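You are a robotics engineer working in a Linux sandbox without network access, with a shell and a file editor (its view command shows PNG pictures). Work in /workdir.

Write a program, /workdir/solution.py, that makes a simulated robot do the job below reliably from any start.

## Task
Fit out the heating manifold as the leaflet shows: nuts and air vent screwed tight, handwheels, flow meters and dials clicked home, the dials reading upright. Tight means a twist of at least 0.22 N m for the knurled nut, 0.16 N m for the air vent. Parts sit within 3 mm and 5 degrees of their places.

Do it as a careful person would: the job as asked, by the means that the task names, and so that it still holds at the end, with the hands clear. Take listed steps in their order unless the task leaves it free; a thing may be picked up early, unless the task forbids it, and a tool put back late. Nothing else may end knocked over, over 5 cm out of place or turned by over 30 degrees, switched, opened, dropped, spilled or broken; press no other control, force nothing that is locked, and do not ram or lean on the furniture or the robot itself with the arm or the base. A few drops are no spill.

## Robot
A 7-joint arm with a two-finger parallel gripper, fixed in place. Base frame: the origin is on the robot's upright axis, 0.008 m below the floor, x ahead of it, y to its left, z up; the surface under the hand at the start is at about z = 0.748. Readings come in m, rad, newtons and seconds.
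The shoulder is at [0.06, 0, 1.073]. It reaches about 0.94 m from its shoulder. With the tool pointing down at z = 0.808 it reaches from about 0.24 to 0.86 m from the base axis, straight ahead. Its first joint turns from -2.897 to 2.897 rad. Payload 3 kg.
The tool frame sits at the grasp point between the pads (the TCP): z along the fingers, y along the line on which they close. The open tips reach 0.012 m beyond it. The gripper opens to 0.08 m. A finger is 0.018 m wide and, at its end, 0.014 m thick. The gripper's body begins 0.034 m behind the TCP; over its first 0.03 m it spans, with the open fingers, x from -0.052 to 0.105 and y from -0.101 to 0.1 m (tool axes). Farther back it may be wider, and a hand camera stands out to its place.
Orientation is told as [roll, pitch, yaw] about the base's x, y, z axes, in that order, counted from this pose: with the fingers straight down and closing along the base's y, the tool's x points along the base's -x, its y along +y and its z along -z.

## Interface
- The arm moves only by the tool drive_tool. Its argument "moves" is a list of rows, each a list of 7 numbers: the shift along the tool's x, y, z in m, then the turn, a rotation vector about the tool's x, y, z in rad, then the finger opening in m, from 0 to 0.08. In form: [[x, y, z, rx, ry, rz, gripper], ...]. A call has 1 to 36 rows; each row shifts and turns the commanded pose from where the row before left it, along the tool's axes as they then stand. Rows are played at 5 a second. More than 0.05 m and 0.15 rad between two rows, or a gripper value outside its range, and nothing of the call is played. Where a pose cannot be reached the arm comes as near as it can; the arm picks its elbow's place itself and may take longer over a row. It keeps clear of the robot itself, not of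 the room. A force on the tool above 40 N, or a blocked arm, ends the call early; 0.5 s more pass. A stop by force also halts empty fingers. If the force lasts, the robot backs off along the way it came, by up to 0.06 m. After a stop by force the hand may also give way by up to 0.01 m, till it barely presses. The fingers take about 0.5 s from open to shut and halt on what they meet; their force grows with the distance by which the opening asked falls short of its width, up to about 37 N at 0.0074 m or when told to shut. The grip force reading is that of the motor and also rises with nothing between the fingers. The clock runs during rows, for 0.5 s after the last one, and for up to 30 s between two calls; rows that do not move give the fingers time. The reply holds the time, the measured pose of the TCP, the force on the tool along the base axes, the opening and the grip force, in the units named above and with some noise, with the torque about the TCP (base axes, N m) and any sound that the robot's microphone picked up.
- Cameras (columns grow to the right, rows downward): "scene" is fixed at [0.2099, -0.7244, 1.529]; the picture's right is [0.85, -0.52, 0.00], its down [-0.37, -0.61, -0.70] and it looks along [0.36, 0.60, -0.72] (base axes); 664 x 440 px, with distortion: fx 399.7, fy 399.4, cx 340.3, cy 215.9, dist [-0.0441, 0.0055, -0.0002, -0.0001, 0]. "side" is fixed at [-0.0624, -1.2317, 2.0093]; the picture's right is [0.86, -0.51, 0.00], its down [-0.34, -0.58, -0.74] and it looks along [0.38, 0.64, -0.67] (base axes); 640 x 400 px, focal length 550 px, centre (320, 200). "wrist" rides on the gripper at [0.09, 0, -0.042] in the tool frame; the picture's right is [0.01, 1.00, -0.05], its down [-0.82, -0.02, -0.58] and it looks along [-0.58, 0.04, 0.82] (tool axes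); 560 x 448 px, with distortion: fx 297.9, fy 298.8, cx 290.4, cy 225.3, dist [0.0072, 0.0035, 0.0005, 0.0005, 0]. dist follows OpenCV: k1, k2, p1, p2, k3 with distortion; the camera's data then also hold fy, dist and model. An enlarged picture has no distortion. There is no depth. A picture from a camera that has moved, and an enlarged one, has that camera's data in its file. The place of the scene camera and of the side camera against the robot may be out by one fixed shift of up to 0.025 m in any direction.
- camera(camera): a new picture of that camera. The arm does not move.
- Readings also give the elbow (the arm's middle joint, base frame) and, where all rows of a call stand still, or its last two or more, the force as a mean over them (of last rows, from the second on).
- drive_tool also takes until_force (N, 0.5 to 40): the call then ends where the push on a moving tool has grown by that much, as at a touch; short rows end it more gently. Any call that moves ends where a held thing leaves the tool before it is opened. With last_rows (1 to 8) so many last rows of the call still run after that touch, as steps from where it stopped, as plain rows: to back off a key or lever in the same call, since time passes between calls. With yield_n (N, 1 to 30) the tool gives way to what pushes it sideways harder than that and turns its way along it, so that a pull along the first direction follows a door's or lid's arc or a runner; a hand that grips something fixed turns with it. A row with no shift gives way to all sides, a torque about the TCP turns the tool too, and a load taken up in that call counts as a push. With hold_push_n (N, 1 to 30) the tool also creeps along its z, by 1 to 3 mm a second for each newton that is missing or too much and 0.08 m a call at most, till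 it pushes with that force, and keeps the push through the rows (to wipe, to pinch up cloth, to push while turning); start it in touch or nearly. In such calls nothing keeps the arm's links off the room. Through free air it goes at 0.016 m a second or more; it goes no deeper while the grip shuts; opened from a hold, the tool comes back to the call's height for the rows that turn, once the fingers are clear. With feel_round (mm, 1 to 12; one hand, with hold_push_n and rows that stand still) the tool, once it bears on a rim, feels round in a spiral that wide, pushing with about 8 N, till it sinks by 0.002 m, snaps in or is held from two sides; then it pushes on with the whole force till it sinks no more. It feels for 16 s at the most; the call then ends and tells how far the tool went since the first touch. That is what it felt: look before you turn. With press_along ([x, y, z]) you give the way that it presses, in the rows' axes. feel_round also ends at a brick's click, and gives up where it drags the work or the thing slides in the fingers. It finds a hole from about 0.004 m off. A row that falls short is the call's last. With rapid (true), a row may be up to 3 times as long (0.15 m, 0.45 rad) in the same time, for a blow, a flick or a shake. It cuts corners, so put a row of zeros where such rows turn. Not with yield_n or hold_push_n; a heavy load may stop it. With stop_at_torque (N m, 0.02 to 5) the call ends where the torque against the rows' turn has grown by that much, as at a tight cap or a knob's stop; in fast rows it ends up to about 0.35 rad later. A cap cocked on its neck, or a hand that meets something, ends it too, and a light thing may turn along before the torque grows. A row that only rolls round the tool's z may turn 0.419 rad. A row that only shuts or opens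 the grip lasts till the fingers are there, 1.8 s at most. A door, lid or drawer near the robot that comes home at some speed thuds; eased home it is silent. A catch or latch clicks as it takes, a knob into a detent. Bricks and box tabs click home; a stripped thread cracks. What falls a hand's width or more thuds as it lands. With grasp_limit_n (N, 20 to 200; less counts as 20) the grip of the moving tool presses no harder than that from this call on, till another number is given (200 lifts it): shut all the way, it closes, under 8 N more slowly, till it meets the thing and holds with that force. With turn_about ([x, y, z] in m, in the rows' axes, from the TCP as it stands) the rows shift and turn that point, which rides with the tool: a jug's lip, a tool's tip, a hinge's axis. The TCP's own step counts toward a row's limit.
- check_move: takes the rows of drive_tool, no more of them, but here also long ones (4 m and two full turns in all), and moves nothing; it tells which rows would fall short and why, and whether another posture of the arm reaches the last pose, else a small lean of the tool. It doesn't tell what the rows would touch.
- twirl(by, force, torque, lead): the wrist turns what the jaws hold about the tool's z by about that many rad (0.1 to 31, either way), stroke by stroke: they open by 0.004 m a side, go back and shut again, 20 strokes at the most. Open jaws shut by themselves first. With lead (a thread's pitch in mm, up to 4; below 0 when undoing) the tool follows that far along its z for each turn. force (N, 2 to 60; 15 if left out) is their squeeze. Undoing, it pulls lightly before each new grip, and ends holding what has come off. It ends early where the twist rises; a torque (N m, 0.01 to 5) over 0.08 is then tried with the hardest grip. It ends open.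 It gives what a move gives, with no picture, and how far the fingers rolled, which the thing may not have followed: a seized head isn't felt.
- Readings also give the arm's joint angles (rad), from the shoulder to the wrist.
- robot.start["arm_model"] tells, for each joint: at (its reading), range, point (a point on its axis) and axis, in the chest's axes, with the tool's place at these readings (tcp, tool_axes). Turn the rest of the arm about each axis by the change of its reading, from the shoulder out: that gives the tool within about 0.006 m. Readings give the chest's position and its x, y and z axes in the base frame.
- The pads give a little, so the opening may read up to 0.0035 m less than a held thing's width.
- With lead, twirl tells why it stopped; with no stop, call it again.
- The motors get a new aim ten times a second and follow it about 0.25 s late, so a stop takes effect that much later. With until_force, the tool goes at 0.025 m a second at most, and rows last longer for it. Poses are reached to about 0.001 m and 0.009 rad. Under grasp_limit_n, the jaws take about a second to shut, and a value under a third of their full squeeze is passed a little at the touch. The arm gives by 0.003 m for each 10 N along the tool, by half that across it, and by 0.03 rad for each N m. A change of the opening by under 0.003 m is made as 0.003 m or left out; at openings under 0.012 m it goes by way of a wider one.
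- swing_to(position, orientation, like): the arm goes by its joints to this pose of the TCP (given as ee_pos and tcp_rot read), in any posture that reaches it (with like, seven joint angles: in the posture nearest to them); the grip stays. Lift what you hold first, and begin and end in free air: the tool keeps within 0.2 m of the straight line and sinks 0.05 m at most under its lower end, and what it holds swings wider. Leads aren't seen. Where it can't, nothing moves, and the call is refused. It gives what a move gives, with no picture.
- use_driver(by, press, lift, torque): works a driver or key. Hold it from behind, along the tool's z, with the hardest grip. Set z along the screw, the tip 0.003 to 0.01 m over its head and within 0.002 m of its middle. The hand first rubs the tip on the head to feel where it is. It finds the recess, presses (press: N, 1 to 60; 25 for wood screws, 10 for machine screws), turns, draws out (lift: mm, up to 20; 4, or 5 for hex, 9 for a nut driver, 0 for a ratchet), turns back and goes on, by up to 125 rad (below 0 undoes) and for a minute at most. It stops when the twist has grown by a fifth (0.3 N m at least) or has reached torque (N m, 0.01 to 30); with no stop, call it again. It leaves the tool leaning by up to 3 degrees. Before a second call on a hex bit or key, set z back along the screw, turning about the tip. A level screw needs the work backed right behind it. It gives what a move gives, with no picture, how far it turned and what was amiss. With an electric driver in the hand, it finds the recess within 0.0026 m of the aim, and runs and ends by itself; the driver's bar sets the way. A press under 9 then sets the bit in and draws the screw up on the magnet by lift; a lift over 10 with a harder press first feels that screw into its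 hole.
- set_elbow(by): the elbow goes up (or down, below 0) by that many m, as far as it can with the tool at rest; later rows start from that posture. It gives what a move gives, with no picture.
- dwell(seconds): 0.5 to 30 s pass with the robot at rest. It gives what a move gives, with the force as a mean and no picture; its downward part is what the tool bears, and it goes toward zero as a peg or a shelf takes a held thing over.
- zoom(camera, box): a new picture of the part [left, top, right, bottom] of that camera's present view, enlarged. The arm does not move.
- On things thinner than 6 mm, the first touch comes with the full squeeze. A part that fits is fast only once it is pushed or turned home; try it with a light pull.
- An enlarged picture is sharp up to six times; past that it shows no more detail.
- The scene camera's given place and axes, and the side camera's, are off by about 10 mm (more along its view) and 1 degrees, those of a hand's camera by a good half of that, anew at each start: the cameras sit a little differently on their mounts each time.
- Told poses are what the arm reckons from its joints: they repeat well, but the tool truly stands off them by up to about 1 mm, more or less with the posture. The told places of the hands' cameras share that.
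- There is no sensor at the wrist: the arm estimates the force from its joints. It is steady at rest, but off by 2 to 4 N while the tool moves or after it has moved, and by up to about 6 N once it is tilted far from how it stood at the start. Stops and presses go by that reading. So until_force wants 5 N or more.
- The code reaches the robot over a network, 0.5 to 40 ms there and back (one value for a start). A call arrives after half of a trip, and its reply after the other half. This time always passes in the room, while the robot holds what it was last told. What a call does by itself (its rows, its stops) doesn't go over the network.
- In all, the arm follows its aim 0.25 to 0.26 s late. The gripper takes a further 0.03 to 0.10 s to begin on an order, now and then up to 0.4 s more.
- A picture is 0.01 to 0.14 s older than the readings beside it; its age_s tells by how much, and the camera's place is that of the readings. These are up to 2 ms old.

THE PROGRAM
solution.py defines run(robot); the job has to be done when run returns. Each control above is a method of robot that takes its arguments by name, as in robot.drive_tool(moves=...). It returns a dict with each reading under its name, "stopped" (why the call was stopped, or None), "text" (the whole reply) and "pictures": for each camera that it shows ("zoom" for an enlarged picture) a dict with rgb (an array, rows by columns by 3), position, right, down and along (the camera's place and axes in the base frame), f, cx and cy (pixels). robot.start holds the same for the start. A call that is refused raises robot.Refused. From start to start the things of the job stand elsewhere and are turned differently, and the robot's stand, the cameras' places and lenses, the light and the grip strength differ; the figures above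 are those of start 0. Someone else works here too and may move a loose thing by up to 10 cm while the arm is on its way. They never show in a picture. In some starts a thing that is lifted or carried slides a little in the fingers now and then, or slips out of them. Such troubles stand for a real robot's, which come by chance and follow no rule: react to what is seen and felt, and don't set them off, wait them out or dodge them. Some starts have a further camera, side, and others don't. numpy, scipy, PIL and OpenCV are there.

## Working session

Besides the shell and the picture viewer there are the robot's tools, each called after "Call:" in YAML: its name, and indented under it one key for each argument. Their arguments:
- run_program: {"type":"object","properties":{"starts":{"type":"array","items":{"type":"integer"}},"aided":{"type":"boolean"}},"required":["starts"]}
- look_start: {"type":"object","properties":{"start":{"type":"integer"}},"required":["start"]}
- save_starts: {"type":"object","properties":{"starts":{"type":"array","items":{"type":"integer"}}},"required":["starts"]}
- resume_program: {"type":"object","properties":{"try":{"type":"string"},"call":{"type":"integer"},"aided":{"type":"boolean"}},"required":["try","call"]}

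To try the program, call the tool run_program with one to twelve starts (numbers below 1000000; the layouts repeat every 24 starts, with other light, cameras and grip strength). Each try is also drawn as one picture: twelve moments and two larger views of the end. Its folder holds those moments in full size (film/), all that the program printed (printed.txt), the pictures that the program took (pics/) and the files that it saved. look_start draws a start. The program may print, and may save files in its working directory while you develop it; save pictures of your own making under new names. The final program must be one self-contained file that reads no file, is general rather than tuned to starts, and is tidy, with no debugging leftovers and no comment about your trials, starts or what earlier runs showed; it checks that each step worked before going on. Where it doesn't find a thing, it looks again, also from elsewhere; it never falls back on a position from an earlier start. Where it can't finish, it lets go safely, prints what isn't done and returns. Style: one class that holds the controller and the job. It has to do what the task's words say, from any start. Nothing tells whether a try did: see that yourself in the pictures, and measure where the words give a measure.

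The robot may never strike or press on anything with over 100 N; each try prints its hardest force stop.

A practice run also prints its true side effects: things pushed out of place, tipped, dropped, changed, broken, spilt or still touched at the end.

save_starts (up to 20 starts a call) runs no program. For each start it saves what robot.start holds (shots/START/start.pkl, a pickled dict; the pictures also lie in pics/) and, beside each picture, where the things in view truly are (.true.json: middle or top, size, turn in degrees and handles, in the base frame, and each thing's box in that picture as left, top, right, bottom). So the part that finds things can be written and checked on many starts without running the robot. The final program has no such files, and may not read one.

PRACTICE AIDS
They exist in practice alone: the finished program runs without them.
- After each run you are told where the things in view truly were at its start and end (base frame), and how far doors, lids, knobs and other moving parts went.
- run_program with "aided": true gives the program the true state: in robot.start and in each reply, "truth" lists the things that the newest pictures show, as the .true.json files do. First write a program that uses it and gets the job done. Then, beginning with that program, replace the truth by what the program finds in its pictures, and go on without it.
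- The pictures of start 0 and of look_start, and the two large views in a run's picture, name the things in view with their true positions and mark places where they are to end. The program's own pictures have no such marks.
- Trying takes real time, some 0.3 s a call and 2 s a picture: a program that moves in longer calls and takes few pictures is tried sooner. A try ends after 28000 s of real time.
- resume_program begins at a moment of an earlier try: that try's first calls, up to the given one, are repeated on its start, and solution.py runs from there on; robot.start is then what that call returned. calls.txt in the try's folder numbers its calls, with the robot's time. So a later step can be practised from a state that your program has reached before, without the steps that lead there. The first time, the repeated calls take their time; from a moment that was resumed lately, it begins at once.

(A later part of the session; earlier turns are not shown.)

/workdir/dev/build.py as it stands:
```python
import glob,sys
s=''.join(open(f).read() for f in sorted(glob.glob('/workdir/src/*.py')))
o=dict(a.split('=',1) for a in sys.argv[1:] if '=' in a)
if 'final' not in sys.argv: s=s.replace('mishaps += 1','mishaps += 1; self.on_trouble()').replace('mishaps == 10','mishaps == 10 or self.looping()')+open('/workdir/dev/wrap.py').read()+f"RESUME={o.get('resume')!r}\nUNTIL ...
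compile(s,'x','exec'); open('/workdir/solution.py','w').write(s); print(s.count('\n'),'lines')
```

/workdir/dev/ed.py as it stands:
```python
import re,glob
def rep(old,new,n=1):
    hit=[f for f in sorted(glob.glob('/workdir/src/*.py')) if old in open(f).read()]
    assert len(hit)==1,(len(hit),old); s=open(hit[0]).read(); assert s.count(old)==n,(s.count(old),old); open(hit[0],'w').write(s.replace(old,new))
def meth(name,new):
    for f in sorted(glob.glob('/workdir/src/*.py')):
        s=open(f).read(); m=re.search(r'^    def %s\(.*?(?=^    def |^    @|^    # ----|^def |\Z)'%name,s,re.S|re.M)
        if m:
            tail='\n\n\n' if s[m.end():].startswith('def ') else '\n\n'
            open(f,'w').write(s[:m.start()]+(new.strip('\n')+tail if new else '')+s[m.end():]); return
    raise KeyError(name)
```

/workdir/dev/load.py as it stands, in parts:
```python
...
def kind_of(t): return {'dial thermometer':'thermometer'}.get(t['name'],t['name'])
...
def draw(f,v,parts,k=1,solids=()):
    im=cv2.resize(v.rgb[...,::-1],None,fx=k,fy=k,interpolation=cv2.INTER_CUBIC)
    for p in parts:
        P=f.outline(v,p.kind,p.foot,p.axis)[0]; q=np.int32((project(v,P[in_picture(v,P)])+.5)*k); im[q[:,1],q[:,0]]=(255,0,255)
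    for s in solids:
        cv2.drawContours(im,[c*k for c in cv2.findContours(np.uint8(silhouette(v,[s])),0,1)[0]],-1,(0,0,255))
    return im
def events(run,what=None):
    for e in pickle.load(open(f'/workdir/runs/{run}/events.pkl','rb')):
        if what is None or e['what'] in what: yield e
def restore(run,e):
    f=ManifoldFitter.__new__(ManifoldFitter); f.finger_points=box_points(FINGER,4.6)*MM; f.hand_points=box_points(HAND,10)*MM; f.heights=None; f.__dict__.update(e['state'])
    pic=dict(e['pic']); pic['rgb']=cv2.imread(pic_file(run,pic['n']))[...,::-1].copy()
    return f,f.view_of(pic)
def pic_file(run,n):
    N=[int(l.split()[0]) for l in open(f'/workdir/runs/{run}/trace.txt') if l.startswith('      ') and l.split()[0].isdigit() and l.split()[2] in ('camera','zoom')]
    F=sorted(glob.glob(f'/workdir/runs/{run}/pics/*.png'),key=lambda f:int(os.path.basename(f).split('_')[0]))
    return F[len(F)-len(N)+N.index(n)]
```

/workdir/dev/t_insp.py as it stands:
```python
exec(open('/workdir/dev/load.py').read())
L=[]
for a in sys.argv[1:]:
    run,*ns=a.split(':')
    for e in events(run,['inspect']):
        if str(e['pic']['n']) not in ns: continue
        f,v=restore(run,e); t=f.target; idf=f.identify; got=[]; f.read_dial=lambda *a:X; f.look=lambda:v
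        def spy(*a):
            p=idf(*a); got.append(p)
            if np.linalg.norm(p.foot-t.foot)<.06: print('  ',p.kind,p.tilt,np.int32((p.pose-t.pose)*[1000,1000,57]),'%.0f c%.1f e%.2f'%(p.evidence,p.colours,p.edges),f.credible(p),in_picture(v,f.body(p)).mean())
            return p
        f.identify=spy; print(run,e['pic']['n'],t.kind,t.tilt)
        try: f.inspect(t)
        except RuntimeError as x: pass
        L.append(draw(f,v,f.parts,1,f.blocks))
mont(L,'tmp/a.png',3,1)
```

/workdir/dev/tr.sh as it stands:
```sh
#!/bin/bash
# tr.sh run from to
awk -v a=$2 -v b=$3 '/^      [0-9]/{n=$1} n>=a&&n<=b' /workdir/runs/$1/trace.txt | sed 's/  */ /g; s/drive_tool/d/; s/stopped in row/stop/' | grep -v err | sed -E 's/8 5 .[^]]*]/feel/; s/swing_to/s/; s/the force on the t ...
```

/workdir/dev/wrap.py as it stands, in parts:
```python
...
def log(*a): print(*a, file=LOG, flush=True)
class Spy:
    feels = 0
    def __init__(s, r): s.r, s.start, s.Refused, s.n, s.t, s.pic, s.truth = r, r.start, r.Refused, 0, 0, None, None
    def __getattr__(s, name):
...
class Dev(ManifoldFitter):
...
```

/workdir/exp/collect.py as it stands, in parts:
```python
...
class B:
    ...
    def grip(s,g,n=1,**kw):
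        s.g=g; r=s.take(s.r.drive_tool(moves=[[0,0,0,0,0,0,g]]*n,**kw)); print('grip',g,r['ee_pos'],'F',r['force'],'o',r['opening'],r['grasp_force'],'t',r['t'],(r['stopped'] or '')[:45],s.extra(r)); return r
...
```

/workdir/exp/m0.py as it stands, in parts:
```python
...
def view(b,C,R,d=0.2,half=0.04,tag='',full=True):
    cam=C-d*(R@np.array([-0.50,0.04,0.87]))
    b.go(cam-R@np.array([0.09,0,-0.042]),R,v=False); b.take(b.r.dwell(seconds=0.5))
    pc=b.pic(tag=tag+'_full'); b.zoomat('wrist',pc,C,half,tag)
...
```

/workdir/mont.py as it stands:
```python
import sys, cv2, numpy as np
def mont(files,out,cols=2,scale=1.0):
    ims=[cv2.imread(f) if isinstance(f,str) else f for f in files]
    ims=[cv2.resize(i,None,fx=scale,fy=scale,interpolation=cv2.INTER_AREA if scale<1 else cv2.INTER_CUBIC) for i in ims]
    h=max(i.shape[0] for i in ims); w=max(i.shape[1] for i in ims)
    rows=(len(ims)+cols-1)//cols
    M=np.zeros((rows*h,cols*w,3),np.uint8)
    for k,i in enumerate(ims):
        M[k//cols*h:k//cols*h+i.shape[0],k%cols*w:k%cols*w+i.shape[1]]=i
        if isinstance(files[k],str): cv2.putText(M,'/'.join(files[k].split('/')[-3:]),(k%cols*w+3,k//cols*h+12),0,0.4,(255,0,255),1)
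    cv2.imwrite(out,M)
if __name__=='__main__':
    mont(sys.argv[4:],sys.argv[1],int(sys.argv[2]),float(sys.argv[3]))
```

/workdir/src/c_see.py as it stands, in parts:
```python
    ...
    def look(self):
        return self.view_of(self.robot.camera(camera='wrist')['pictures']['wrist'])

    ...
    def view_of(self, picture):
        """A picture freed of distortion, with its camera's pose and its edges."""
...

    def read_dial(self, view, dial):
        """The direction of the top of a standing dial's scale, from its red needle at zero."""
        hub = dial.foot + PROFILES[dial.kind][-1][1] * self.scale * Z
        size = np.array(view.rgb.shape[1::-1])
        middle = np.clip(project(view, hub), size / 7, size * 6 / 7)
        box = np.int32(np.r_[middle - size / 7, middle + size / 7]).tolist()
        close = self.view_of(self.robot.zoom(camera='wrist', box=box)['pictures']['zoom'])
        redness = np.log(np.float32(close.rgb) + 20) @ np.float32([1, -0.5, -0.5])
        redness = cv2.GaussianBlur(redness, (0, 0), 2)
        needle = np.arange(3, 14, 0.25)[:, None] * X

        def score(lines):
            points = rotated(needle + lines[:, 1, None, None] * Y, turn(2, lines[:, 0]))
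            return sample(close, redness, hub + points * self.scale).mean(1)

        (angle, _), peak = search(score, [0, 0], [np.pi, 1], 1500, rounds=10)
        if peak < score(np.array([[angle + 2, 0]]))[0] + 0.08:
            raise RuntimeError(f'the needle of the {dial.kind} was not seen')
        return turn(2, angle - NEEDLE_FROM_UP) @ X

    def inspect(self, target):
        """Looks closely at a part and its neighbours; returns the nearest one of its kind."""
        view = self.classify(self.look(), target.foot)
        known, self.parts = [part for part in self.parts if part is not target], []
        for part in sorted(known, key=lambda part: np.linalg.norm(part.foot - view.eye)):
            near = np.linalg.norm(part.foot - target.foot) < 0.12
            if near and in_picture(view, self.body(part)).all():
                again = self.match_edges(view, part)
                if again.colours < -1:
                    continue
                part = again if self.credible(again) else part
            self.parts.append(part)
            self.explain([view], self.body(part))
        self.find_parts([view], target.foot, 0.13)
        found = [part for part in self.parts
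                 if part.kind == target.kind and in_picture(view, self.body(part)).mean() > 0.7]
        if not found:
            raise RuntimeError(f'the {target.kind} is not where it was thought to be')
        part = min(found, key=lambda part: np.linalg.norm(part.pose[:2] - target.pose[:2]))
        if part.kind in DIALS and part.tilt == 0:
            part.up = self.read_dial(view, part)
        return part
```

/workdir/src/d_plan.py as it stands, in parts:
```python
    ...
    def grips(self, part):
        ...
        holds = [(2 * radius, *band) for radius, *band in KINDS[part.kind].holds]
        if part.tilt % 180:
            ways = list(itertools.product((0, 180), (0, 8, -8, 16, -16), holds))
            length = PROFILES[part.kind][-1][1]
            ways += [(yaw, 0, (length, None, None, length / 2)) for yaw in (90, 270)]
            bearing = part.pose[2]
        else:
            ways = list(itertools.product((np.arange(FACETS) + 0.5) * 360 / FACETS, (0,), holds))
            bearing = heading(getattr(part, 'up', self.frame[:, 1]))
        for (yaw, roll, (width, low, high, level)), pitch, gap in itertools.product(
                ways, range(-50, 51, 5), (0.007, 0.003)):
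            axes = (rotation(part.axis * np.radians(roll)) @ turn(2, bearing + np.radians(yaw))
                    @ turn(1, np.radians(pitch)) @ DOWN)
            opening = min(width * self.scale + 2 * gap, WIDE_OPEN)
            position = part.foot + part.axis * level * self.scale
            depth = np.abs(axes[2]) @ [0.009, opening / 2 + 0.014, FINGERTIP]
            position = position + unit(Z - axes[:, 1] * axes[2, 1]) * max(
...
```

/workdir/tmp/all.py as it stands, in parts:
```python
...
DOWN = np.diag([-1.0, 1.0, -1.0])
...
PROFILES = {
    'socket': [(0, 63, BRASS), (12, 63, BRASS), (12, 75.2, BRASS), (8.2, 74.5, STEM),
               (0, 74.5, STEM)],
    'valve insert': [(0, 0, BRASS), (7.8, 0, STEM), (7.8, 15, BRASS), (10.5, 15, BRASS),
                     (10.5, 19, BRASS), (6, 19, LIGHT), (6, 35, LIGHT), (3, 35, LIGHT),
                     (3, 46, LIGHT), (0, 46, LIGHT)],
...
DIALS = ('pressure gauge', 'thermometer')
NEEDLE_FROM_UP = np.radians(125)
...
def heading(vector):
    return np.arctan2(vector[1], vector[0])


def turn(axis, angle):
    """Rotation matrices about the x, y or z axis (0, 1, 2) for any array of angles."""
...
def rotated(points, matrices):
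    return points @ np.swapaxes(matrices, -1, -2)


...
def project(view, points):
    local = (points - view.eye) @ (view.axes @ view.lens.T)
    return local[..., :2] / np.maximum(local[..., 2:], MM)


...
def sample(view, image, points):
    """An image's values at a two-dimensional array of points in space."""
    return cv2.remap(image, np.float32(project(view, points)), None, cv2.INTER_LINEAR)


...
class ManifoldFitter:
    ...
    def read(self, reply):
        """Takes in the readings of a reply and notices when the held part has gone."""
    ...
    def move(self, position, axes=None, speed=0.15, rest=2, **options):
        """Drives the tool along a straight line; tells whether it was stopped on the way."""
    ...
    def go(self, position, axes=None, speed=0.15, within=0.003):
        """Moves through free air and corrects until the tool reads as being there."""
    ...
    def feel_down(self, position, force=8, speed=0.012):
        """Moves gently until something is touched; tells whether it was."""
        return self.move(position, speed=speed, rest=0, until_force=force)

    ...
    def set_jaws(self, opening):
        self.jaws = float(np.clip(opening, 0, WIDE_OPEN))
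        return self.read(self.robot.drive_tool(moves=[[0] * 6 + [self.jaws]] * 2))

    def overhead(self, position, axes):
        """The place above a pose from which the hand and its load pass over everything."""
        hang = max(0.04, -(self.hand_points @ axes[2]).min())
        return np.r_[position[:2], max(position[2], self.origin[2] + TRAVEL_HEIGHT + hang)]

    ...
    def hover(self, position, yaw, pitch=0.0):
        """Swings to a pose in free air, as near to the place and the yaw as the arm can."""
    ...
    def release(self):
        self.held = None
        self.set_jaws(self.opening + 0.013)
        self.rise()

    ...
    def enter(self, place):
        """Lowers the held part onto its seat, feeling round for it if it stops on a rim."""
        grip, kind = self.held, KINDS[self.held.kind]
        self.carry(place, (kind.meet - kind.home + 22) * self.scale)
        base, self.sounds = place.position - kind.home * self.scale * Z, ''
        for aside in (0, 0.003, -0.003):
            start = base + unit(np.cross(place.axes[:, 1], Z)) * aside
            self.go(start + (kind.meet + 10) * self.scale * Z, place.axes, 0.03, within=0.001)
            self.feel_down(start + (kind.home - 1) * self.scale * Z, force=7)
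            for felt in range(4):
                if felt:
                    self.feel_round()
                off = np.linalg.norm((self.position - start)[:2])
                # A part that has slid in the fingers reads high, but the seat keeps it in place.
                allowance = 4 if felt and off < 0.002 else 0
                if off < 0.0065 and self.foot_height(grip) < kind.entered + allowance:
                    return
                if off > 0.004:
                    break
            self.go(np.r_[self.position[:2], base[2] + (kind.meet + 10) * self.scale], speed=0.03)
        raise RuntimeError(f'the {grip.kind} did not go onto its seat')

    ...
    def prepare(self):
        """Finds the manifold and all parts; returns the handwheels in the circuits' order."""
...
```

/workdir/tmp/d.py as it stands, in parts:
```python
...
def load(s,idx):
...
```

```bash
cd /workdir && dev/tr.sh 018_start6 352 375 170; grep -v '^      ' runs/018_start6/trace.txt | awk '/STEP 13/,/STEP 14/' | grep -v foot | sed 's/  */ /g' | tail -9; dev/tr.sh 018_start11 209 214 170;  dev/tr.sh 018_start2 122 127 170; python dev/t_insp.py 018_start6:$(grep -E '^      [0-9]+ .*camera' runs/018_start6/trace.txt | awk '$1>345 && $1<440{printf "%s:",$1}')0 | cut -c1-100
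```

```text
 352 1015.6 camera wrist >
 353 1015.6 zoom wrist [211, 196, 371, 324] >
 inspect pressure gauge 0 moved [-0.1 0.1 0. ] e1.27 c5.8 2
 plan pressure gauge [-348.5 149.6 0. ] room 5 pitch 40 level 34 to (0, 0)
 354 1018.0 d 5 [ 31.7 -1.6 26.1 19.3 0. -23. ] > [827.3 439.1 854.4] F [-0.4, -1.1, 1.0] Mz -0.04 o 0.0571 0.1 
 355 1021.6 d 15 [-46.1 0. 54.9 0. 0. 0. ] 10 > [827.1 438.2 782.4] F [0.8, -1.1, 1.0] Mz 0.09 o 0.0571 0.1 
 356 1022.7 d 2 [0. 0. 0. 0. 0. 0.] > [827.1 438.2 782.4] F [0.6, -1.0, 1.1] Mz 0.08 o 0.0415 43.9 
 357 1025.0 d 9 [ 103.7 0.3 -124.5 0. 0. 0. ] > [827.1 438.3 944.7] F [0.5, 0.1, -0.5] Mz 0.06 o 0.0415 44.2 
 358 1027.8 s [0.35, 0.67, 0.18, 1.54, -0.2, 0.95, -1.5] 0.01 > [683.7 326.4 904.2] F [0.5, 1.3, -0.1] Mz 0.0 o 0.0415 44.1 
 359 1030.5 s [0.38, 0.3, 0.05, 1.99, 0.0, 1.55, 0.02] 0.0 > [467.6 188.5 944.8] F [0.4, -0.1, -0.5] Mz -0.08 o 0.0415 43.7 
 360 1033.0 d 10 [-91.3 0. 108.8 0. 0. 0. ] > [467.2 188.4 802.6] F [0.4, -1.2, 0.1] Mz -0.13 o 0.0415 44.2 
 361 1033.0 camera wrist >
 362 1036.7 d 16 [-15.4 0. 18.4 0. 0. 0. ] 6 > [467.2 188. 782.5] F [-0.1, -0.4, 1.3] Mz -0.19 o 0.0415 44.2 stop 15: touch
 foot [-113. -238.4 0.1] True
 363 1037.8 d 2 [0. 0. 0. 0. 0. 0.] > [467.2 188. 782.5] F [0.1, -0.5, 0.6] Mz -0.19 o 0.0545 0.1 
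 364 1040.2 d 9 [ 104.7 -0.3 -124.1 0. 0. 0. ] > [467. 187.6 945.2] F [-0.8, 0.1, -0.8] Mz -0.11 o 0.0545 0.0 
 365 1043.6 s [0.43, -0.1, 0.0, 2.55, 0.0, 0.69, 1.84] 0.01 > [466.9 188.1 944.6] F [-0.3, -0.6, -0.4] Mz 0.0 o 0.0545 0.2 
 366 1044.5 d 2 [0. 0. 0. 0. 0. 0.] > [467. 188.1 944.6] F [-0.1, -0.6, -0.3] Mz 0.0 o 0.0577 0.0 
 367 1046.2 d 6 [-62.2 3.3 95.7 0. 0. 0. ] > [479.7 126.9 849.2] F [-0.3, 0.1, 0.6] Mz -0.02 o 0.0577 0.0 
 368 1046.2 camera wrist >
 369 1046.2 zoom wrist [220, 56, 380, 184] >
 inspect pressure gauge 0 moved [ 0.7 -0.2 35. ] e1.39 c5.5 2
 plan pressure gauge [-112.7 -237.6 0. ] room 5 pitch 0 level 34 to seat
 370 1048.6 d 6 [ 61.7 3.1 -0.1 0. 0. -249.7] > [467.6 187.8 849.7] F [-0.1, 0.1, 0.9] Mz -0.1 o 0.0577 0.1 
 371 1052.0 d 14 [ 0. 0. 66.5 0. 0. 0. ] 10 > [467.5 187.1 782.5] F [-1.1, -0.4, 2.0] Mz -0.09 o 0.0577 0.0 
 372 1053.3 d 2 [0. 0. 0. 0. 0. 0.] > [467.5 187.4 782.6] F [-1.0, -0.7, 2.0] Mz -0.12 o 0.0 33.8 
 373 1054.6 d 2 [0. 0. 0. 0. 0. 0.] > [467.6 187.4 782.6] F [-1.0, -0.6, 1.8] Mz -0.12 o 0.0563 0.1 
 TROUBLE the fingers did not close on the pressure gauge [-112.5 -237.4 33.9]
 374 1056.9 d 9 [ -0.3 0.1 -162.1 0. 0. 0. ] > [467.4 187.1 944.9] F [0.3, 0.3, -0.5] Mz -0.02 o 0.0563 0.1 
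 375 1064.0 s [0.05, 0.09, -0.01, 2.23, 0.05, 0.13, -3.19] 0.07 > [ 707.9 22.9 1079.9] F [0.6, 0.4, 0.6] Mz -0.11 o 0.0563 0.1 
 inspect pressure gauge 180 moved [0.5 0.8 0. ] e0.90 c2.4 3
 plan pressure gauge [ -62.8 -325.6 39.5] room 5 pitch 30 level 34 to (90, 5)
 inspect pressure gauge 58 moved [ 0.1 -16.7 19.1] e0.95 c4.7 3
 inspect pressure gauge 58 moved [0.3 1.5 4. ] e0.89 c4.8 3
 plan pressure gauge [ -57.7 -225. 7. ] room 5 pitch 0 level 34 to (0, 0)
 inspect pressure gauge 0 moved [ 1.6 -0.9 116.1] e1.40 c5.6 3
 plan pressure gauge [ -71.2 -235.6 0. ] room 5 pitch 0 level 34 to seat
 feels 1 [-123.4 39.9 62.1]
STEP 14 thermometer (-122, -40) after call 445 t 1219.2
 209 813.6 d 6 [-44.5 -5.3 88.4 0. 0. 0. ] > [793.9 194.2 844.1] F [1.1, -0.4, -1.2] Mz -0.16 o 0.0479 0.1 
 210 813.6 camera wrist >
 inspect blue handwheel 0 moved [0.9 0.7 0. ] e1.15 c4.3 8
 plan blue handwheel [373.2 -46.9 0. ] room 5 pitch 0 level 12 to seat
 211 815.8 d 5 [ 43. 7.6 0.2 0. 0. -196.3] > [770.5 157.2 843.8] F [3.1, 1.1, -1.4] Mz -0.21 o 0.0479 0.1 
 212 820.1 d 19 [ 0. 0. 92.4 0. 0. 0. ] 10 > [770.8 157.6 752.2] F [0.6, -0.4, -0.7] Mz -0.12 o 0.0479 0.1 
 213 821.4 d 2 [0. 0. 0. 0. 0. 0.] > [770.7 157.6 752.1] F [0.6, -0.4, -0.7] Mz -0.12 o 0.0 23.8 
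 214 822.5 d 2 [0. 0. 0. 0. 0. 0.] > [770.7 157.6 752.1] F [0.6, -0.5, -0.8] Mz -0.12 o 0.0479 0.0 
 TROUBLE the fingers did not close on the blue handwheel [373.2 -46.6 14.6]
 122 339.7 d 7 [-67.6 7.8 106.9 0. 0. 0. ] > [ 664.2 -129.4 825.2] F [2.2, -0.5, 0.0] Mz 0.07 o 0.0462 0.1 
 123 339.7 camera wrist >
 inspect knurled nut 0 moved [-1.3 0.9 0. ] e1.33 c5.4 11
 plan knurled nut [215. -46.3 0. ] room 4 pitch 0 level 12 to seat
 124 342.3 d 7 [67.7 -6.1 -0.1 0. 0. 0. ] > [ 629.2 -187.1 824.9] F [1.7, -0.4, -0.4] Mz -0.23 o 0.0462 0.1 
 125 346.6 d 15 [ 0. 0. 74.2 0. 0. 0. ] 10 > [ 629.1 -188.1 750.9] F [1.7, -1.6, 1.1] Mz 0.05 o 0.0462 0.0 
 126 347.7 d 2 [0. 0. 0. 0. 0. 0.] > [ 629.2 -188. 750.9] F [1.4, -1.7, 1.0] Mz 0.05 o 0.0 19.9 
 127 349.0 d 2 [0. 0. 0. 0. 0. 0.] > [ 629.1 -188. 750.9] F [1.5, -1.6, 1.2] Mz 0.05 o 0.0476 0.0 
 TROUBLE the fingers did not close on the knurled nut [214.9 -46.3 13.2]
018_start6 352 pressure gauge 0
   pressure gauge 0 [0 0 0] 9096 c5.8 e1.27 True 1.0
018_start6 368 pressure gauge 0
   pressure gauge 0 [ 0  0 35] 9207 c5.5 e1.39 True 1.0
018_start6 397 pressure gauge 180Traceback (most recent call last):
  File "/workdir/dev/t_insp.py", line 13, in <module>
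    try: f.inspect(t)
         ~~~~~~~~~^^^
  File "/workdir/tmp/all.py", line 903, in inspect
    self.find_parts([view], target.foot, 0.13)
    ~~~~~~~~~~~~~~~^^^^^^^^^^^^^^^^^^^^^^^^^^^
  File "/workdir/tmp/all.py", line 726, in find_parts
    if part := self.identify(views, view, pixel):
               ~~~~~~~~~~~~~^^^^^^^^^^^^^^^^^^^^
  File "/workdir/dev/t_insp.py", line 10, in spy
    if np.linalg.norm(p.foot-t.foot)<.06: print('  ',p.kind,p.tilt,np.int32((p.pose-t.pose)*[1000,1000,57]),'%.0f c%.1f e%.2f'%(p.evidence,p.colours,p.edges),f.credible(p),in_picture(v,f.body(p)).mean())
                      ^^^^^^
AttributeError: 'NoneType' object has no attribute 'foot'
```

View /workdir/tmp/a.png

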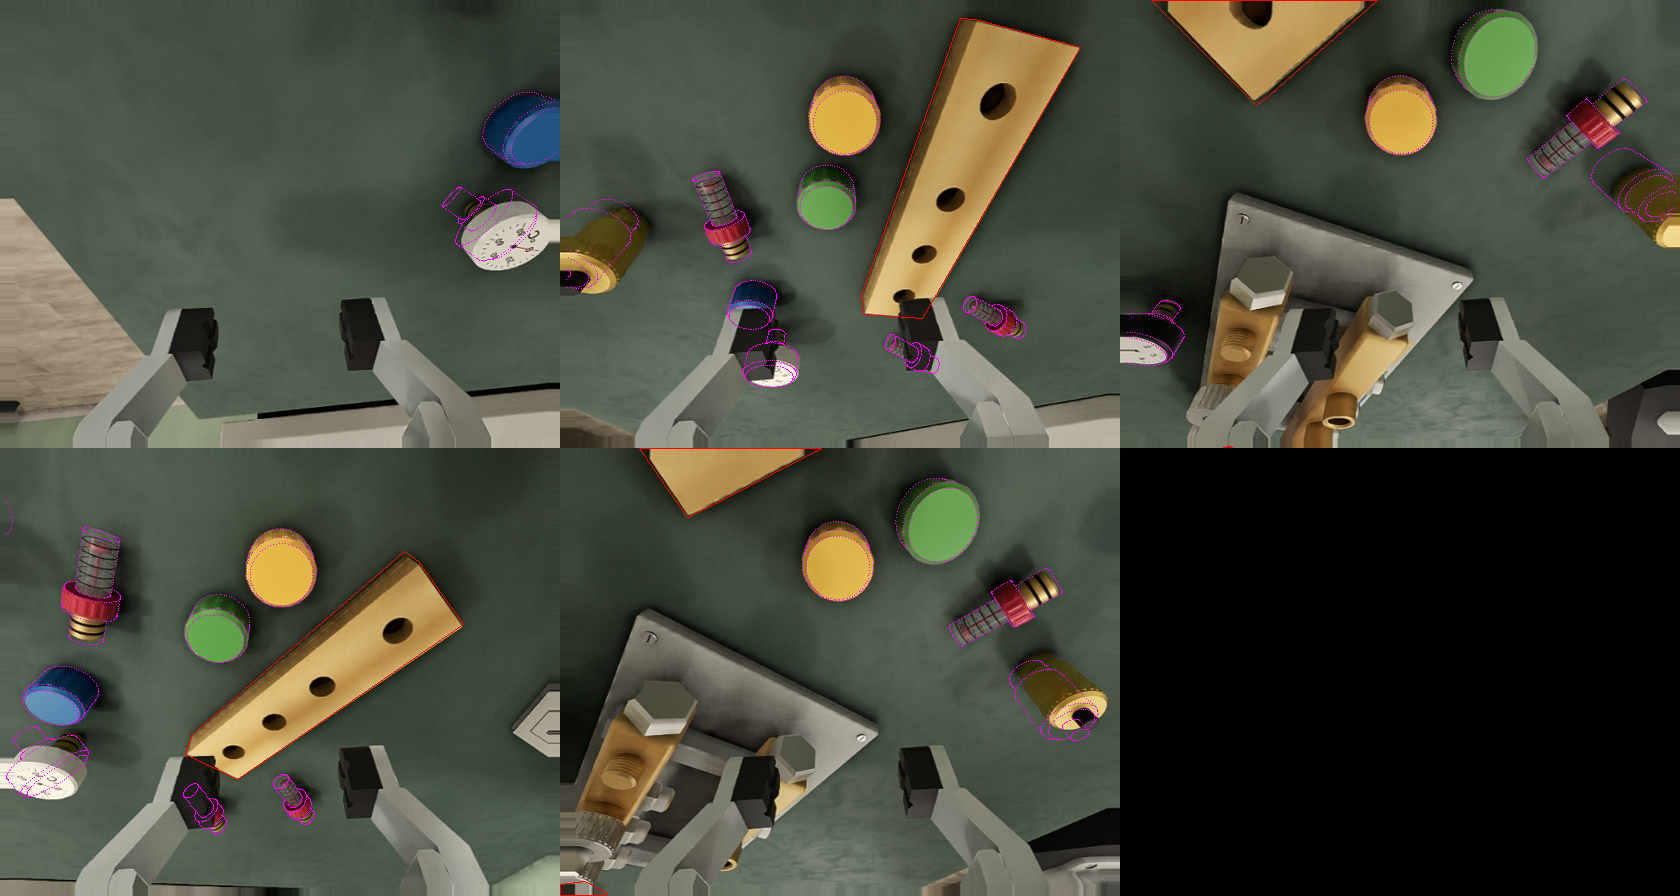

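```bash
cd /workdir && sed -i 's/if np.linalg.norm(p.foot-t.foot)<.06/if p and np.linalg.norm(p.foot-t.foot)<.06/' dev/t_insp.py; cat > dev/t_dial.py <<'EOF'
exec(open('/workdir/dev/load.py').read())
import re
w=lambda a:(a+180)%360-180
for run in sys.argv[1:]:
    run=os.path.basename(run); E=list(events(run)); txt=open(f'runs/{run}/printed.txt').read()
    for i,e in enumerate(E):
        st=e['state']; g=st.get('held')
        if e['what']=='carry' and g and g.kind in DIALS and st['position'][2]-st['origin'][2]>.1:
            T=lambda e:[t for t in e['truth'] if kind_of(t)==g.kind]
            a,b=T(E[i-1]),T(e); later=[t for x in E[i+1:] for t in T(x)]
            if not b: continue
            up0=np.degrees(heading(g.axes@g.up))-90; up1=np.degrees(heading(st['axes']@g.up))-90; m=np.degrees(heading(st['frame'][:,0]))
            print(run,g.kind[:5],'read %.1f held %.1f (tilt %d) aim %.1f'%(w(a[0]['yaw']-up0),w(b[0]['yaw']-up1),b[0]['tilt'],w(up1-m)),'end %.1f'%w(later[-1]['yaw']-m) if later else '','up %.1f'%np.degrees(heading(g.up)))
EOF
python dev/t_dial.py runs/017_start{0,5} runs/018_*
```

```text
017_start0 press read 0.4 held 0.2 (tilt 0) aim 0.2 end 0.4 up -50.6
017_start0 therm read 0.9 held 0.4 (tilt 0) aim 0.0  up 129.4
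017_start5 press read 1.0 held 0.4 (tilt 0) aim 0.0 end 0.4 up 151.9
017_start5 therm read -0.3 held 0.4 (tilt 0) aim 0.0  up -163.1
018_start1 press read 0.5 held -3.3 (tilt 0) aim -0.2 end -3.4 up -129.4
018_start1 therm read 0.4 held 0.3 (tilt 0) aim 0.3  up 118.1
018_start10 press read 0.3 held -0.1 (tilt 0) aim 0.1 end 0.0 up 95.6
018_start10 therm read -0.2 held -0.1 (tilt 0) aim 0.2  up 106.9
018_start11 press read -0.2 held 0.8 (tilt 0) aim -0.2 end 0.6 up 95.6
018_start11 therm read 0.0 held 0.4 (tilt 0) aim 0.3  up 129.4
018_start2 press read 1.2 held 0.9 (tilt 0) aim 0.0 end 1.9 up 84.4
018_start2 therm read 0.5 held 0.8 (tilt 0) aim 0.1  up 129.4
018_start3 press read 0.6 held -0.1 (tilt 0) aim 0.1 end 0.0 up 95.6
018_start3 therm read 0.9 held 1.0 (tilt 0) aim 0.1  up 140.6
018_start6 press read 0.9 held 0.3 (tilt 0) aim 0.2 end 1.4 up -95.6
018_start6 therm read 0.8 held 0.4 (tilt 0) aim 0.1  up 129.4
018_start7 press read 0.3 held 3.4 (tilt 0) aim -0.2 end 3.2 up 151.9
018_start7 therm read 0.2 held 0.1 (tilt 0) aim 0.1  up 163.1
018_start8 press read 0.7 held 0.9 (tilt 0) aim -0.2 end -0.3 up -129.4
018_start8 therm read 0.4 held 0.5 (tilt 0) aim 0.2  up 106.9
```

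```bash
cd /workdir && cat > tmp/t1.py <<'EOF'
exec(open('/workdir/dev/load.py').read())
L=[]
for run in ('018_start1','018_start7','018_start8'):
    for e in events(run,['carry']):
        g=e['state'].get('held')
        if g and g.kind in DIALS and e['state']['position'][2]-e['state']['origin'][2]>.1:
            f,v=restore(run,e); p=Record(kind=g.kind,foot=f.position+f.axes@g.foot,axis=f.axes@g.axis)
            L.append(draw(f,v,[p],2)[620:,340:820]); print(run,e['pic']['n'],g.kind)
mont(L,'tmp/a.png',3,1)
EOF
python tmp/t1.py; dev/tr.sh 018_start1 376 392 170 | grep -v camera
```

```text
018_start1 390 pressure gauge
018_start1 413 thermometer
018_start7 675 pressure gauge
018_start7 692 thermometer
018_start8 424 pressure gauge
018_start8 447 thermometer
 376 1222.1 d 2 [0. 0. 0. 0. 0. 0.] > [595.6 69.8 838.1] F [0.9, -0.7, -1.0] Mz 0.22 o 0.0257 0.0 
 377 1224.2 d 8 [-121.5 0.1 -59.4 0. 0. 0. ] > [594.8 70. 972.9] F [0.3, 0.5, -2.5] Mz -0.07 o 0.0257 0.1 
STEP 13 pressure gauge (-122, 40) after call 377 t 1224.2
 378 1226.5 s [-0.38, 0.3, 0.4, 1.89, 0.76, 0.97, -2.51] 0.01 > [ 695.9 96.8 1034.8] F [0.0, 0.2, -1.9] Mz -0.04 o 0.0257 0.1 
 379 1228.3 s [0.33, 0.69, -0.18, 1.41, 0.13, 1.05, -2.64] 0.05 > [771.2 139.3 937.4] F [0.5, 0.5, -2.3] Mz 0.07 o 0.0257 0.0 
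 380 1229.4 d 2 [0. 0. 0. 0. 0. 0.] > [771.2 139.2 937.4] F [1.0, 0.0, -1.9] Mz 0.06 o 0.0557 0.0 
 381 1231.1 d 6 [-59.9 -4. 75.2 0. 0. 0. ] > [716.8 164.6 862.3] F [-0.6, -0.8, -2.2] Mz 0.18 o 0.0557 0.0 
 383 1231.1 zoom wrist [167, 66, 327, 194] >
 inspect pressure gauge 0 moved [0.7 1.1 0. ] e1.14 c5.4 2
 plan pressure gauge [ 14.9 150.8 0. ] room 5 pitch 0 level 34 to seat
 384 1233.4 d 6 [ 60. 3.8 0. 0. 0. -49.8] > [771.9 139.4 862.3] F [0.5, 1.5, -0.9] Mz -0.03 o 0.0557 0.0 
 385 1237.5 d 18 [ 0. 0. 87.9 0. 0. 0. ] 10 > [771.8 139.8 774.4] F [-0.1, 1.2, -0.4] Mz 0.15 o 0.0557 0.1 
 386 1239.2 d 2 [0. 0. 0. 0. 0. 0.] > [771.6 139.8 774.3] F [-0.2, 0.9, -0.5] Mz 0.15 o 0.0403 34.7 
 387 1241.5 d 9 [ -0.1 0.1 -163.1 0. 0. 0. ] > [771.6 140.1 937. ] F [-1.0, 0.2, -1.4] Mz 0.0 o 0.0401 34.7 
 388 1245.0 s [0.41, 0.44, -0.0, 1.82, 0.0, 0.89, -0.59] 0.01 > [653.8 256.1 937.9] F [0.2, 0.1, -1.3] Mz -0.04 o 0.0401 34.2 
 389 1246.7 d 6 [ 0. 0. 72.2 0. 0. 0. ] > [654.1 256.1 865.4] F [-1.2, -0.1, -1.9] Mz 0.15 o 0.0401 34.6 
 391 1248.1 d 4 [ 0. 0. 11.2 0. 0. 0. ] > [654.2 256. 854.5] F [-1.2, 0.7, -3.1] Mz 0.28 o 0.0401 35.1 
 392 1251.1 d 10 [ 0. 0. 23.4 0. 0. 0. ] 7 > [654.5 256.2 832.8] F [1.6, -0.1, -0.1] Mz 0.32 o 0.0401 34.1 stop 10: touch
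 foot [-122.1 40.3 62.4] True
 feels 0 [-122.1 40.3 62.4]
```

View /workdir/tmp/a.png

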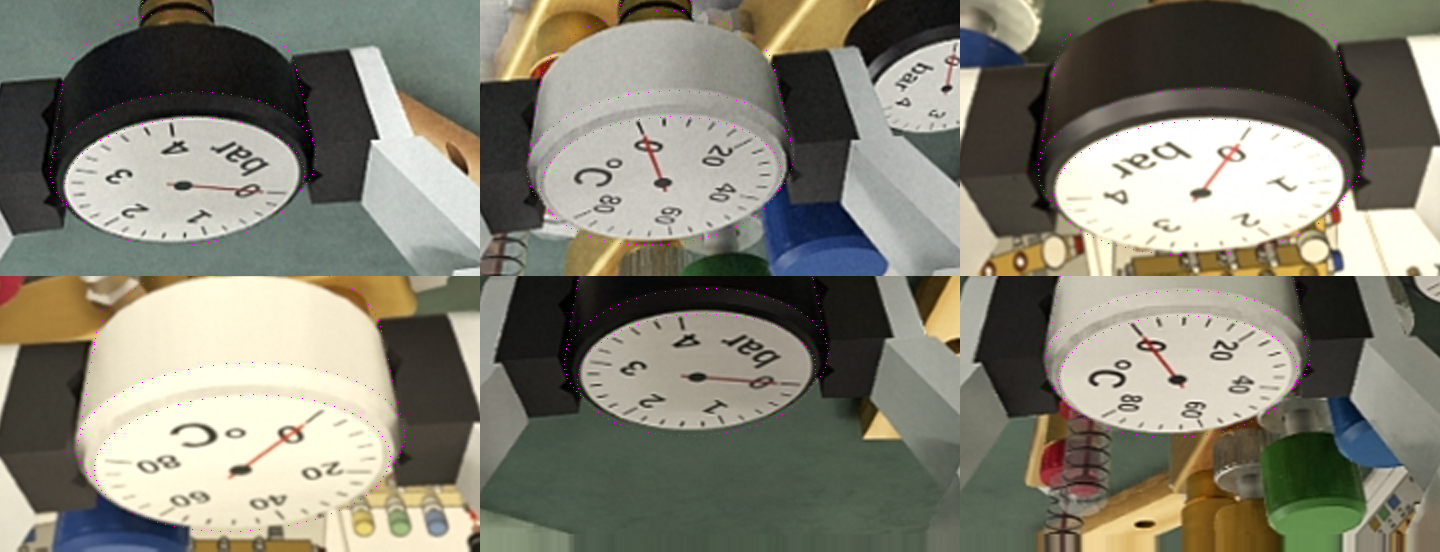

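```bash
cd /workdir && cat > tmp/e.py <<'EOF'
exec(open('/workdir/dev/ed.py').read())
meth('read_dial','''
    def read_dial(self, view, kind, foot, guess=0.0, span=np.pi):
        """The heading of the top of an upright dial's scale, from its red needle at zero."""
        hub = foot + PROFILES[kind][-1][1] * self.scale * Z
        size = np.array(view.rgb.shape[1::-1])
        middle = np.clip(project(view, hub), size / 7, size * 6 / 7)
        box = np.int32(np.r_[middle - size / 7, middle + size / 7]).tolist()
        close = self.view_of(self.robot.zoom(camera='wrist', box=box)['pictures']['zoom'])
        redness = np.log(np.float32(close.rgb) + 20) @ np.float32([1, -0.5, -0.5])
        redness = cv2.GaussianBlur(redness, (0, 0), 2)
        needle = np.arange(3, 14, 0.25)[:, None] * X

        def score(lines):
            left, on, right = (
                sample(close, redness, hub + self.scale * rotated(
                    needle + (lines[:, 1, None, None] + aside) * Y,
                    turn(2, lines[:, 0] + NEEDLE_FROM_UP))) for aside in (-2, 0, 2))
            return (on - np.maximum(left, right)).mean(1)

        (up, _), contrast = search(score, [guess, 0], [span, 1 if span > 1 else 6], 2000, rounds=10)
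        if contrast < 0.06:
            raise RuntimeError(f'the needle of the {kind} was not seen')
        return up
''')
rep("part.up = self.read_dial(view, part)","part.up = self.read_dial(view, part.kind, part.foot)")
rep("bearing = heading(getattr(part, 'up', self.frame[:, 1]))","bearing = getattr(part, 'up', heading(self.frame[:, 1]))")
rep('''        base, self.sounds = place.position - kind.home * self.scale * Z, \'\'
''','''        if grip.kind in DIALS:
            foot, upright = self.position + self.axes @ grip.foot, heading(self.frame[:, 1])
            up = self.read_dial(self.look(), grip.kind, foot, upright, 0.5)
            place.axes = turn(2, upright - up) @ place.axes
        base = place.target.foot - kind.home * self.scale * Z - place.axes @ grip.foot
        self.sounds = \'\'
''')
EOF
python tmp/e.py; cat > tmp/t1.py <<'EOF'
exec(open('/workdir/dev/load.py').read())
w=lambda a:(a+180)%360-180
s0=search
def search(*a,**k):
    global C
    r=s0(*a,**k); C=r[1]; return r
for run in sorted(glob.glob('runs/018_*'))+['runs/017_start0','runs/017_start5']:
    run=run[5:]; out=[]
    for e in events(run,['carry','inspect']):
        g=e['state'].get('held')
        if e['what']=='inspect':
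            t=e['state']['target']
            if t.kind not in DIALS or t.tilt: continue
            f,v=restore(run,e); T=[x for x in e['truth'] if kind_of(x)==t.kind][0]
            import json
            fn=pic_file(run,e['pic']['n']+1); pic=json.load(open(fn[:-3]+'json')); pic['rgb']=cv2.imread(fn)[...,::-1].copy()
            if 'f' not in pic: print(pic.keys())
            f.robot=Record(zoom=lambda **k:{'pictures':{'zoom':pic}})
            out.append('[%.1f %.2f]'%(w(np.degrees(f.read_dial(v,t.kind,np.r_[T['centre'][:2],f.origin[2]]))-90-T['yaw']),C))
        elif g and g.kind in DIALS and e['state']['position'][2]-e['state']['origin'][2]>.1:
            f,v=restore(run,e); pic=dict(e['pic']); pic['rgb']=cv2.resize(v.rgb,None,fx=3.5,fy=3.5,interpolation=cv2.INTER_CUBIC); pic.pop('dist')
            for k in 'f fy cx cy'.split(): pic[k]*=3.5
            f.robot=Record(zoom=lambda **k:{'pictures':{'zoom':pic}}); T=[t for t in e['truth'] if kind_of(t)==g.kind][0]
            out+=['%.1f/%.2f'%(w(np.degrees(f.read_dial(v,g.kind,f.position+f.axes@g.foot+dz*Z,heading(f.frame[:,1]),.5))-90-T['yaw']),C) for dz in (0,.002)]
    print(run,*out,flush=True)
EOF
python tmp/t1.py
```

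```text
018_start1 [-0.8 0.64] -1.3/0.15 -0.6/0.13 [-0.2 0.87] [-0.2 1.02] -0.5/0.44 -0.4/0.31
018_start10 [0.1 0.80] [-0.5 0.90] [-0.2 0.95] 0.0/0.37 -0.0/0.27 [0.1 0.84] [0.2 1.01] 0.4/0.40 0.2/0.34
018_start11 [-0.0 0.84] [0.2 0.80] -0.4/0.24 -1.0/0.22 [0.0 0.77] -0.3/0.27 -0.2/0.23
018_start2 [-0.6 0.78] [-1.2 0.82] -29.1/0.11 -43.0/0.09 [-0.4 0.92] [-0.5 0.96] 3.2/0.26 26.0/0.08
018_start3 [-0.7 0.73] [-0.7 0.95] [-0.6 0.90] -0.3/0.29 0.1/0.20 [-0.7 0.90] -0.8/0.33 -1.0/0.20
018_start6 [0.1 0.52] [-1.0 0.74] [-1.0 0.71] -0.0/0.19 0.6/0.12 [-0.7 0.74] [-0.9 0.92] -0.0/0.32 -0.1/0.25
018_start7 [-0.3 1.01] -0.9/0.36 -1.1/0.27 [-0.3 1.06] -0.1/0.33 -0.9/0.25
018_start8 [-1.0 0.29] [-0.7 0.72] -2.0/0.15 -1.0/0.13 [-0.6 0.90] [-0.4 0.82] -0.7/0.47 -0.3/0.34Traceback (most recent call last):
  File "/workdir/tmp/t1.py", line 24, in <module>
    out+=['%.1f/%.2f'%(w(np.degrees(f.read_dial(v,g.kind,f.position+f.axes@g.foot+dz*Z,heading(f.frame[:,1]),.5))-90-T['yaw']),C) for dz in (0,.002)]
                                    ~~~~~~~~~~~^^^^^^^^^^^^^^^^^^^^^^^^^^^^^^^^^^^^^^^^^^^^^^^^^^^^^^^^^^^^^^^^^
  File "/workdir/tmp/all.py", line 890, in read_dial
    raise RuntimeError(f'the needle of the {kind} was not seen')
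RuntimeError: the needle of the pressure gauge was not seen
```

```bash
cd /workdir && cat > tmp/t2.py <<'EOF'
exec(open('/workdir/dev/load.py').read())
L=[]
for run in ('018_start2','017_start0','017_start5'):
    for e in events(run,['carry']):
        g=e['state'].get('held')
        if g and g.kind in DIALS and e['state']['position'][2]-e['state']['origin'][2]>.1:
            f,v=restore(run,e); p=Record(kind=g.kind,foot=f.position+f.axes@g.foot,axis=f.axes@g.axis)
            L.append(draw(f,v,[p],1)[310:,170:410])
mont(L,'tmp/a.png',6,1)
EOF
python tmp/t2.py
```

```text
(no output)
```

View /workdir/tmp/a.png

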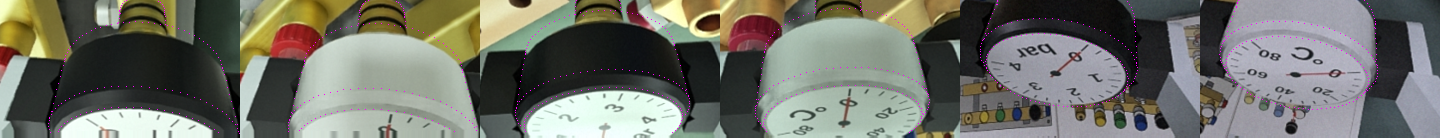

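```bash
cd /workdir && cat > exp/x3.py <<'EOF'
def run(robot):
    f = Dev(Spy(robot)); f.prepare()
    d=[p for p in f.fitted if p.kind=='pressure gauge'][0]; pos=d.foot+36*f.scale*Z
    def yaw():
        f.look(); print([(t['yaw'],t['centre']) for t in f.robot.truth if 'gauge' in t['name']])
    f.hover(f.overhead(pos,DOWN),heading(f.frame[:,1])+np.radians(5.6-3.4)); f.set_jaws(.05); f.go(pos+.03*Z,within=.001); print(f.feel_down(pos,force=10,speed=.025)); yaw()
    print(f.set_jaws(0)['moment']); yaw()
    for i in range(4):
        f.move(f.aim[0],turn(2,.02)@f.aim[1]); print(f.set_jaws(0)['moment'],f.sounds); yaw()
    f.release(); yaw()
EOF
python dev/build.py extra=exp/x3.py resume=/workdir/runs/018_start1/end.pkl
```

```text
1462 lines
```

Call:
resume_program:
  try: "018_start1"
  call: 418
  aided: true

```text
refused: call: 1 to 417 in that try
```

Call:
resume_program:
  try: "018_start1"
  call: 417
  aided: true

```text
start 1: the program crashed; ended at 1298 s after 0 calls; force stops 0; side effects: none; picture: runs/019_start1/film.png
truly, at the start (base frame, m): valve insert middle [0.787, 0.322, 0.764], turned -65.0 degrees; valve insert middle [0.599, 0.379, 0.764], turned 126.0 degrees; valve insert middle [0.752, 0.378, 0.764], turned -39.0 degrees; knurled nut middle [0.773, 0.259, 0.75], turned 62.0 degrees; knurled nut middle [0.575, 0.551, 0.75], turned -128.0 degrees; knurled nut middle [0.488, 0.337, 0.75], turned -116.0 degrees; blue handwheel middle [0.492, -0.118, 0.753], turned -90.0 degrees; green handwheel middle [0.62, -0.113, 0.753], turned -105.0 degrees; yellow handwheel middle [0.587, -0.182, 0.753], turned -74.0 degrees; flow meter middle [0.883, -0.254, 0.753], turned 47.0 degrees; flow meter middle [0.809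, 0.018, 0.753], turned -82.0 degrees; flow meter middle [0.886, -0.204, 0.753], turned -104.0 degrees; pressure gauge middle [0.773, 0.139, 0.761], turned 21.0 degrees; dial thermometer middle [0.54, -0.266, 0.761], turned 102.0 degrees; air vent middle [0.461, -0.246, 0.758], turned -92.0 degrees
truly, at the end (base frame, m): valve insert middle [0.668, 0.141, 0.821], turned -55.0 degrees; valve insert middle [0.674, 0.085, 0.821], turned -118.0 degrees; valve insert middle [0.661, 0.197, 0.821], turned -31.0 degrees; knurled nut middle [0.674, 0.085, 0.813], turned -66.0 degrees; knurled nut middle [0.668, 0.141, 0.813], turned -85.0 degrees; knurled nut middle [0.661, 0.197, 0.813], turned -138.0 degrees; blue handwheel middle [0.661, 0.197, 0.842], turned -140.0 degrees; green handwheel middle [0.668, 0.141, 0.842], turned -84.0 degrees; yellow handwheel middle [0.674, 0.085, 0.842], turned 4.0 degrees; flow meter middle [0.599, 0.077, 0.826], turned -164.0 degrees; flow meter middle [0.587, 0.188, 0.826], turned 135.0 degrees; flow meter middle [0.593, 0.133, 0.826], turned -86.0 degrees; pressure gauge middle [0.655, 0.255, 0.818], turned -89.0 degrees; dial thermometer middle [0.58, 0.246, 0.818], turned -83.0 degrees; air vent middle [0.681, 0.027, 0.825], turned 1.0 degrees; valve block middle [0.67, 0.51, 0.766], turned -78.0 degrees
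Traceback (most recent call last):
  File "solution.py", line 1454, in run
    f = Dev(Spy(robot)); f.prepare()
  File "solution.py", line 371, in __init__
    wrist = robot.start['pictures']['wrist']
            ~~~~~~~~~~~~~~~~~~~~~~~^^^^^^^^^
KeyError: 'wrist'
```

```bash
cd /workdir && python - <<'EOF'
s=open('dev/wrap.py').read()
s=s.replace("r, r.start, r.Refused, 0, 0, None, None","r, r.start if 'wrist' in r.start['pictures'] else dict(r.start, pictures=r.camera(camera='wrist')['pictures']), r.Refused, 0, 0, None, None")
open('dev/wrap.py','w').write(s)
EOF
python dev/build.py extra=exp/x3.py resume=/workdir/runs/018_start1/end.pkl
```

```text
1462 lines
```

Call:
resume_program:
  try: "018_start1"
  call: 417
  aided: true

```text
start 1: the program ran to its end; ended at 1318 s after 23 calls; force stops 0; side effects: none; picture: runs/020_start1/film.png
truly, at the start (base frame, m): valve insert middle [0.787, 0.322, 0.764], turned -65.0 degrees; valve insert middle [0.599, 0.379, 0.764], turned 126.0 degrees; valve insert middle [0.752, 0.378, 0.764], turned -39.0 degrees; knurled nut middle [0.773, 0.259, 0.75], turned 62.0 degrees; knurled nut middle [0.575, 0.551, 0.75], turned -128.0 degrees; knurled nut middle [0.488, 0.337, 0.75], turned -116.0 degrees; blue handwheel middle [0.492, -0.118, 0.753], turned -90.0 degrees; green handwheel middle [0.62, -0.113, 0.753], turned -105.0 degrees; yellow handwheel middle [0.587, -0.182, 0.753], turned -74.0 degrees; flow meter middle [0.883, -0.254, 0.753], turned 47.0 degrees; flow meter middle [0.809, 0.018, 0.753], turned -82.0 degrees; flow meter middle [0.886, -0.204, 0.753], turned -104.0 degrees; pressure gauge middle [0.773, 0.139, 0.761], turned 21.0 degrees; dial thermometer middle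 [0.54, -0.266, 0.761], turned 102.0 degrees; air vent middle [0.461, -0.246, 0.758], turned -92.0 degrees
truly, at the end (base frame, m): valve insert middle [0.674, 0.085, 0.821], turned -118.0 degrees; knurled nut middle [0.674, 0.085, 0.813], turned -66.0 degrees; knurled nut middle [0.668, 0.141, 0.813], turned -85.0 degrees; knurled nut middle [0.661, 0.197, 0.813], turned -138.0 degrees; blue handwheel middle [0.661, 0.197, 0.842], turned -140.0 degrees; green handwheel middle [0.668, 0.141, 0.842], turned -84.0 degrees; yellow handwheel middle [0.674, 0.085, 0.842], turned 4.0 degrees; flow meter middle [0.599, 0.077, 0.826], turned -164.0 degrees; flow meter middle [0.587, 0.188, 0.826], turned 135.0 degrees; flow meter middle [0.593, 0.133, 0.826], turned -86.0 degrees; pressure gauge middle [0.655, 0.255, 0.818], turned -89.0 degrees; dial thermometer middle [0.58, 0.246, 0.818], turned -83.0 degrees; air vent middle [0.681, 0.027, 0.825], turned 1.0 degrees; valve block middle [0.67, 0.51, 0.766], turned -78.0 degrees; leaflet middle [0.963, 0.105, 0.869], turned -81.0 degrees
False
[(-89.0, [0.655, 0.255, 0.818])]
[-0.07, -0.08, 0.2]
[(-89.0, [0.655, 0.255, 0.818])]
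[-0.08, -0.09, 0.0] snap
[(-89.0, [0.655, 0.255, 0.818])]
[0.06, -0.12, -0.15] snap
[(-89.0, [0.655, 0.255, 0.818])]
[-0.06, -0.2, -0.19] snap
[(-89.0, [0.655, 0.255, 0.818])]
[-0.18, -0.18, -0.34] snap
[(-89.0, [0.655, 0.255, 0.818])]
[(-89.0, [0.655, 0.255, 0.818])]
```

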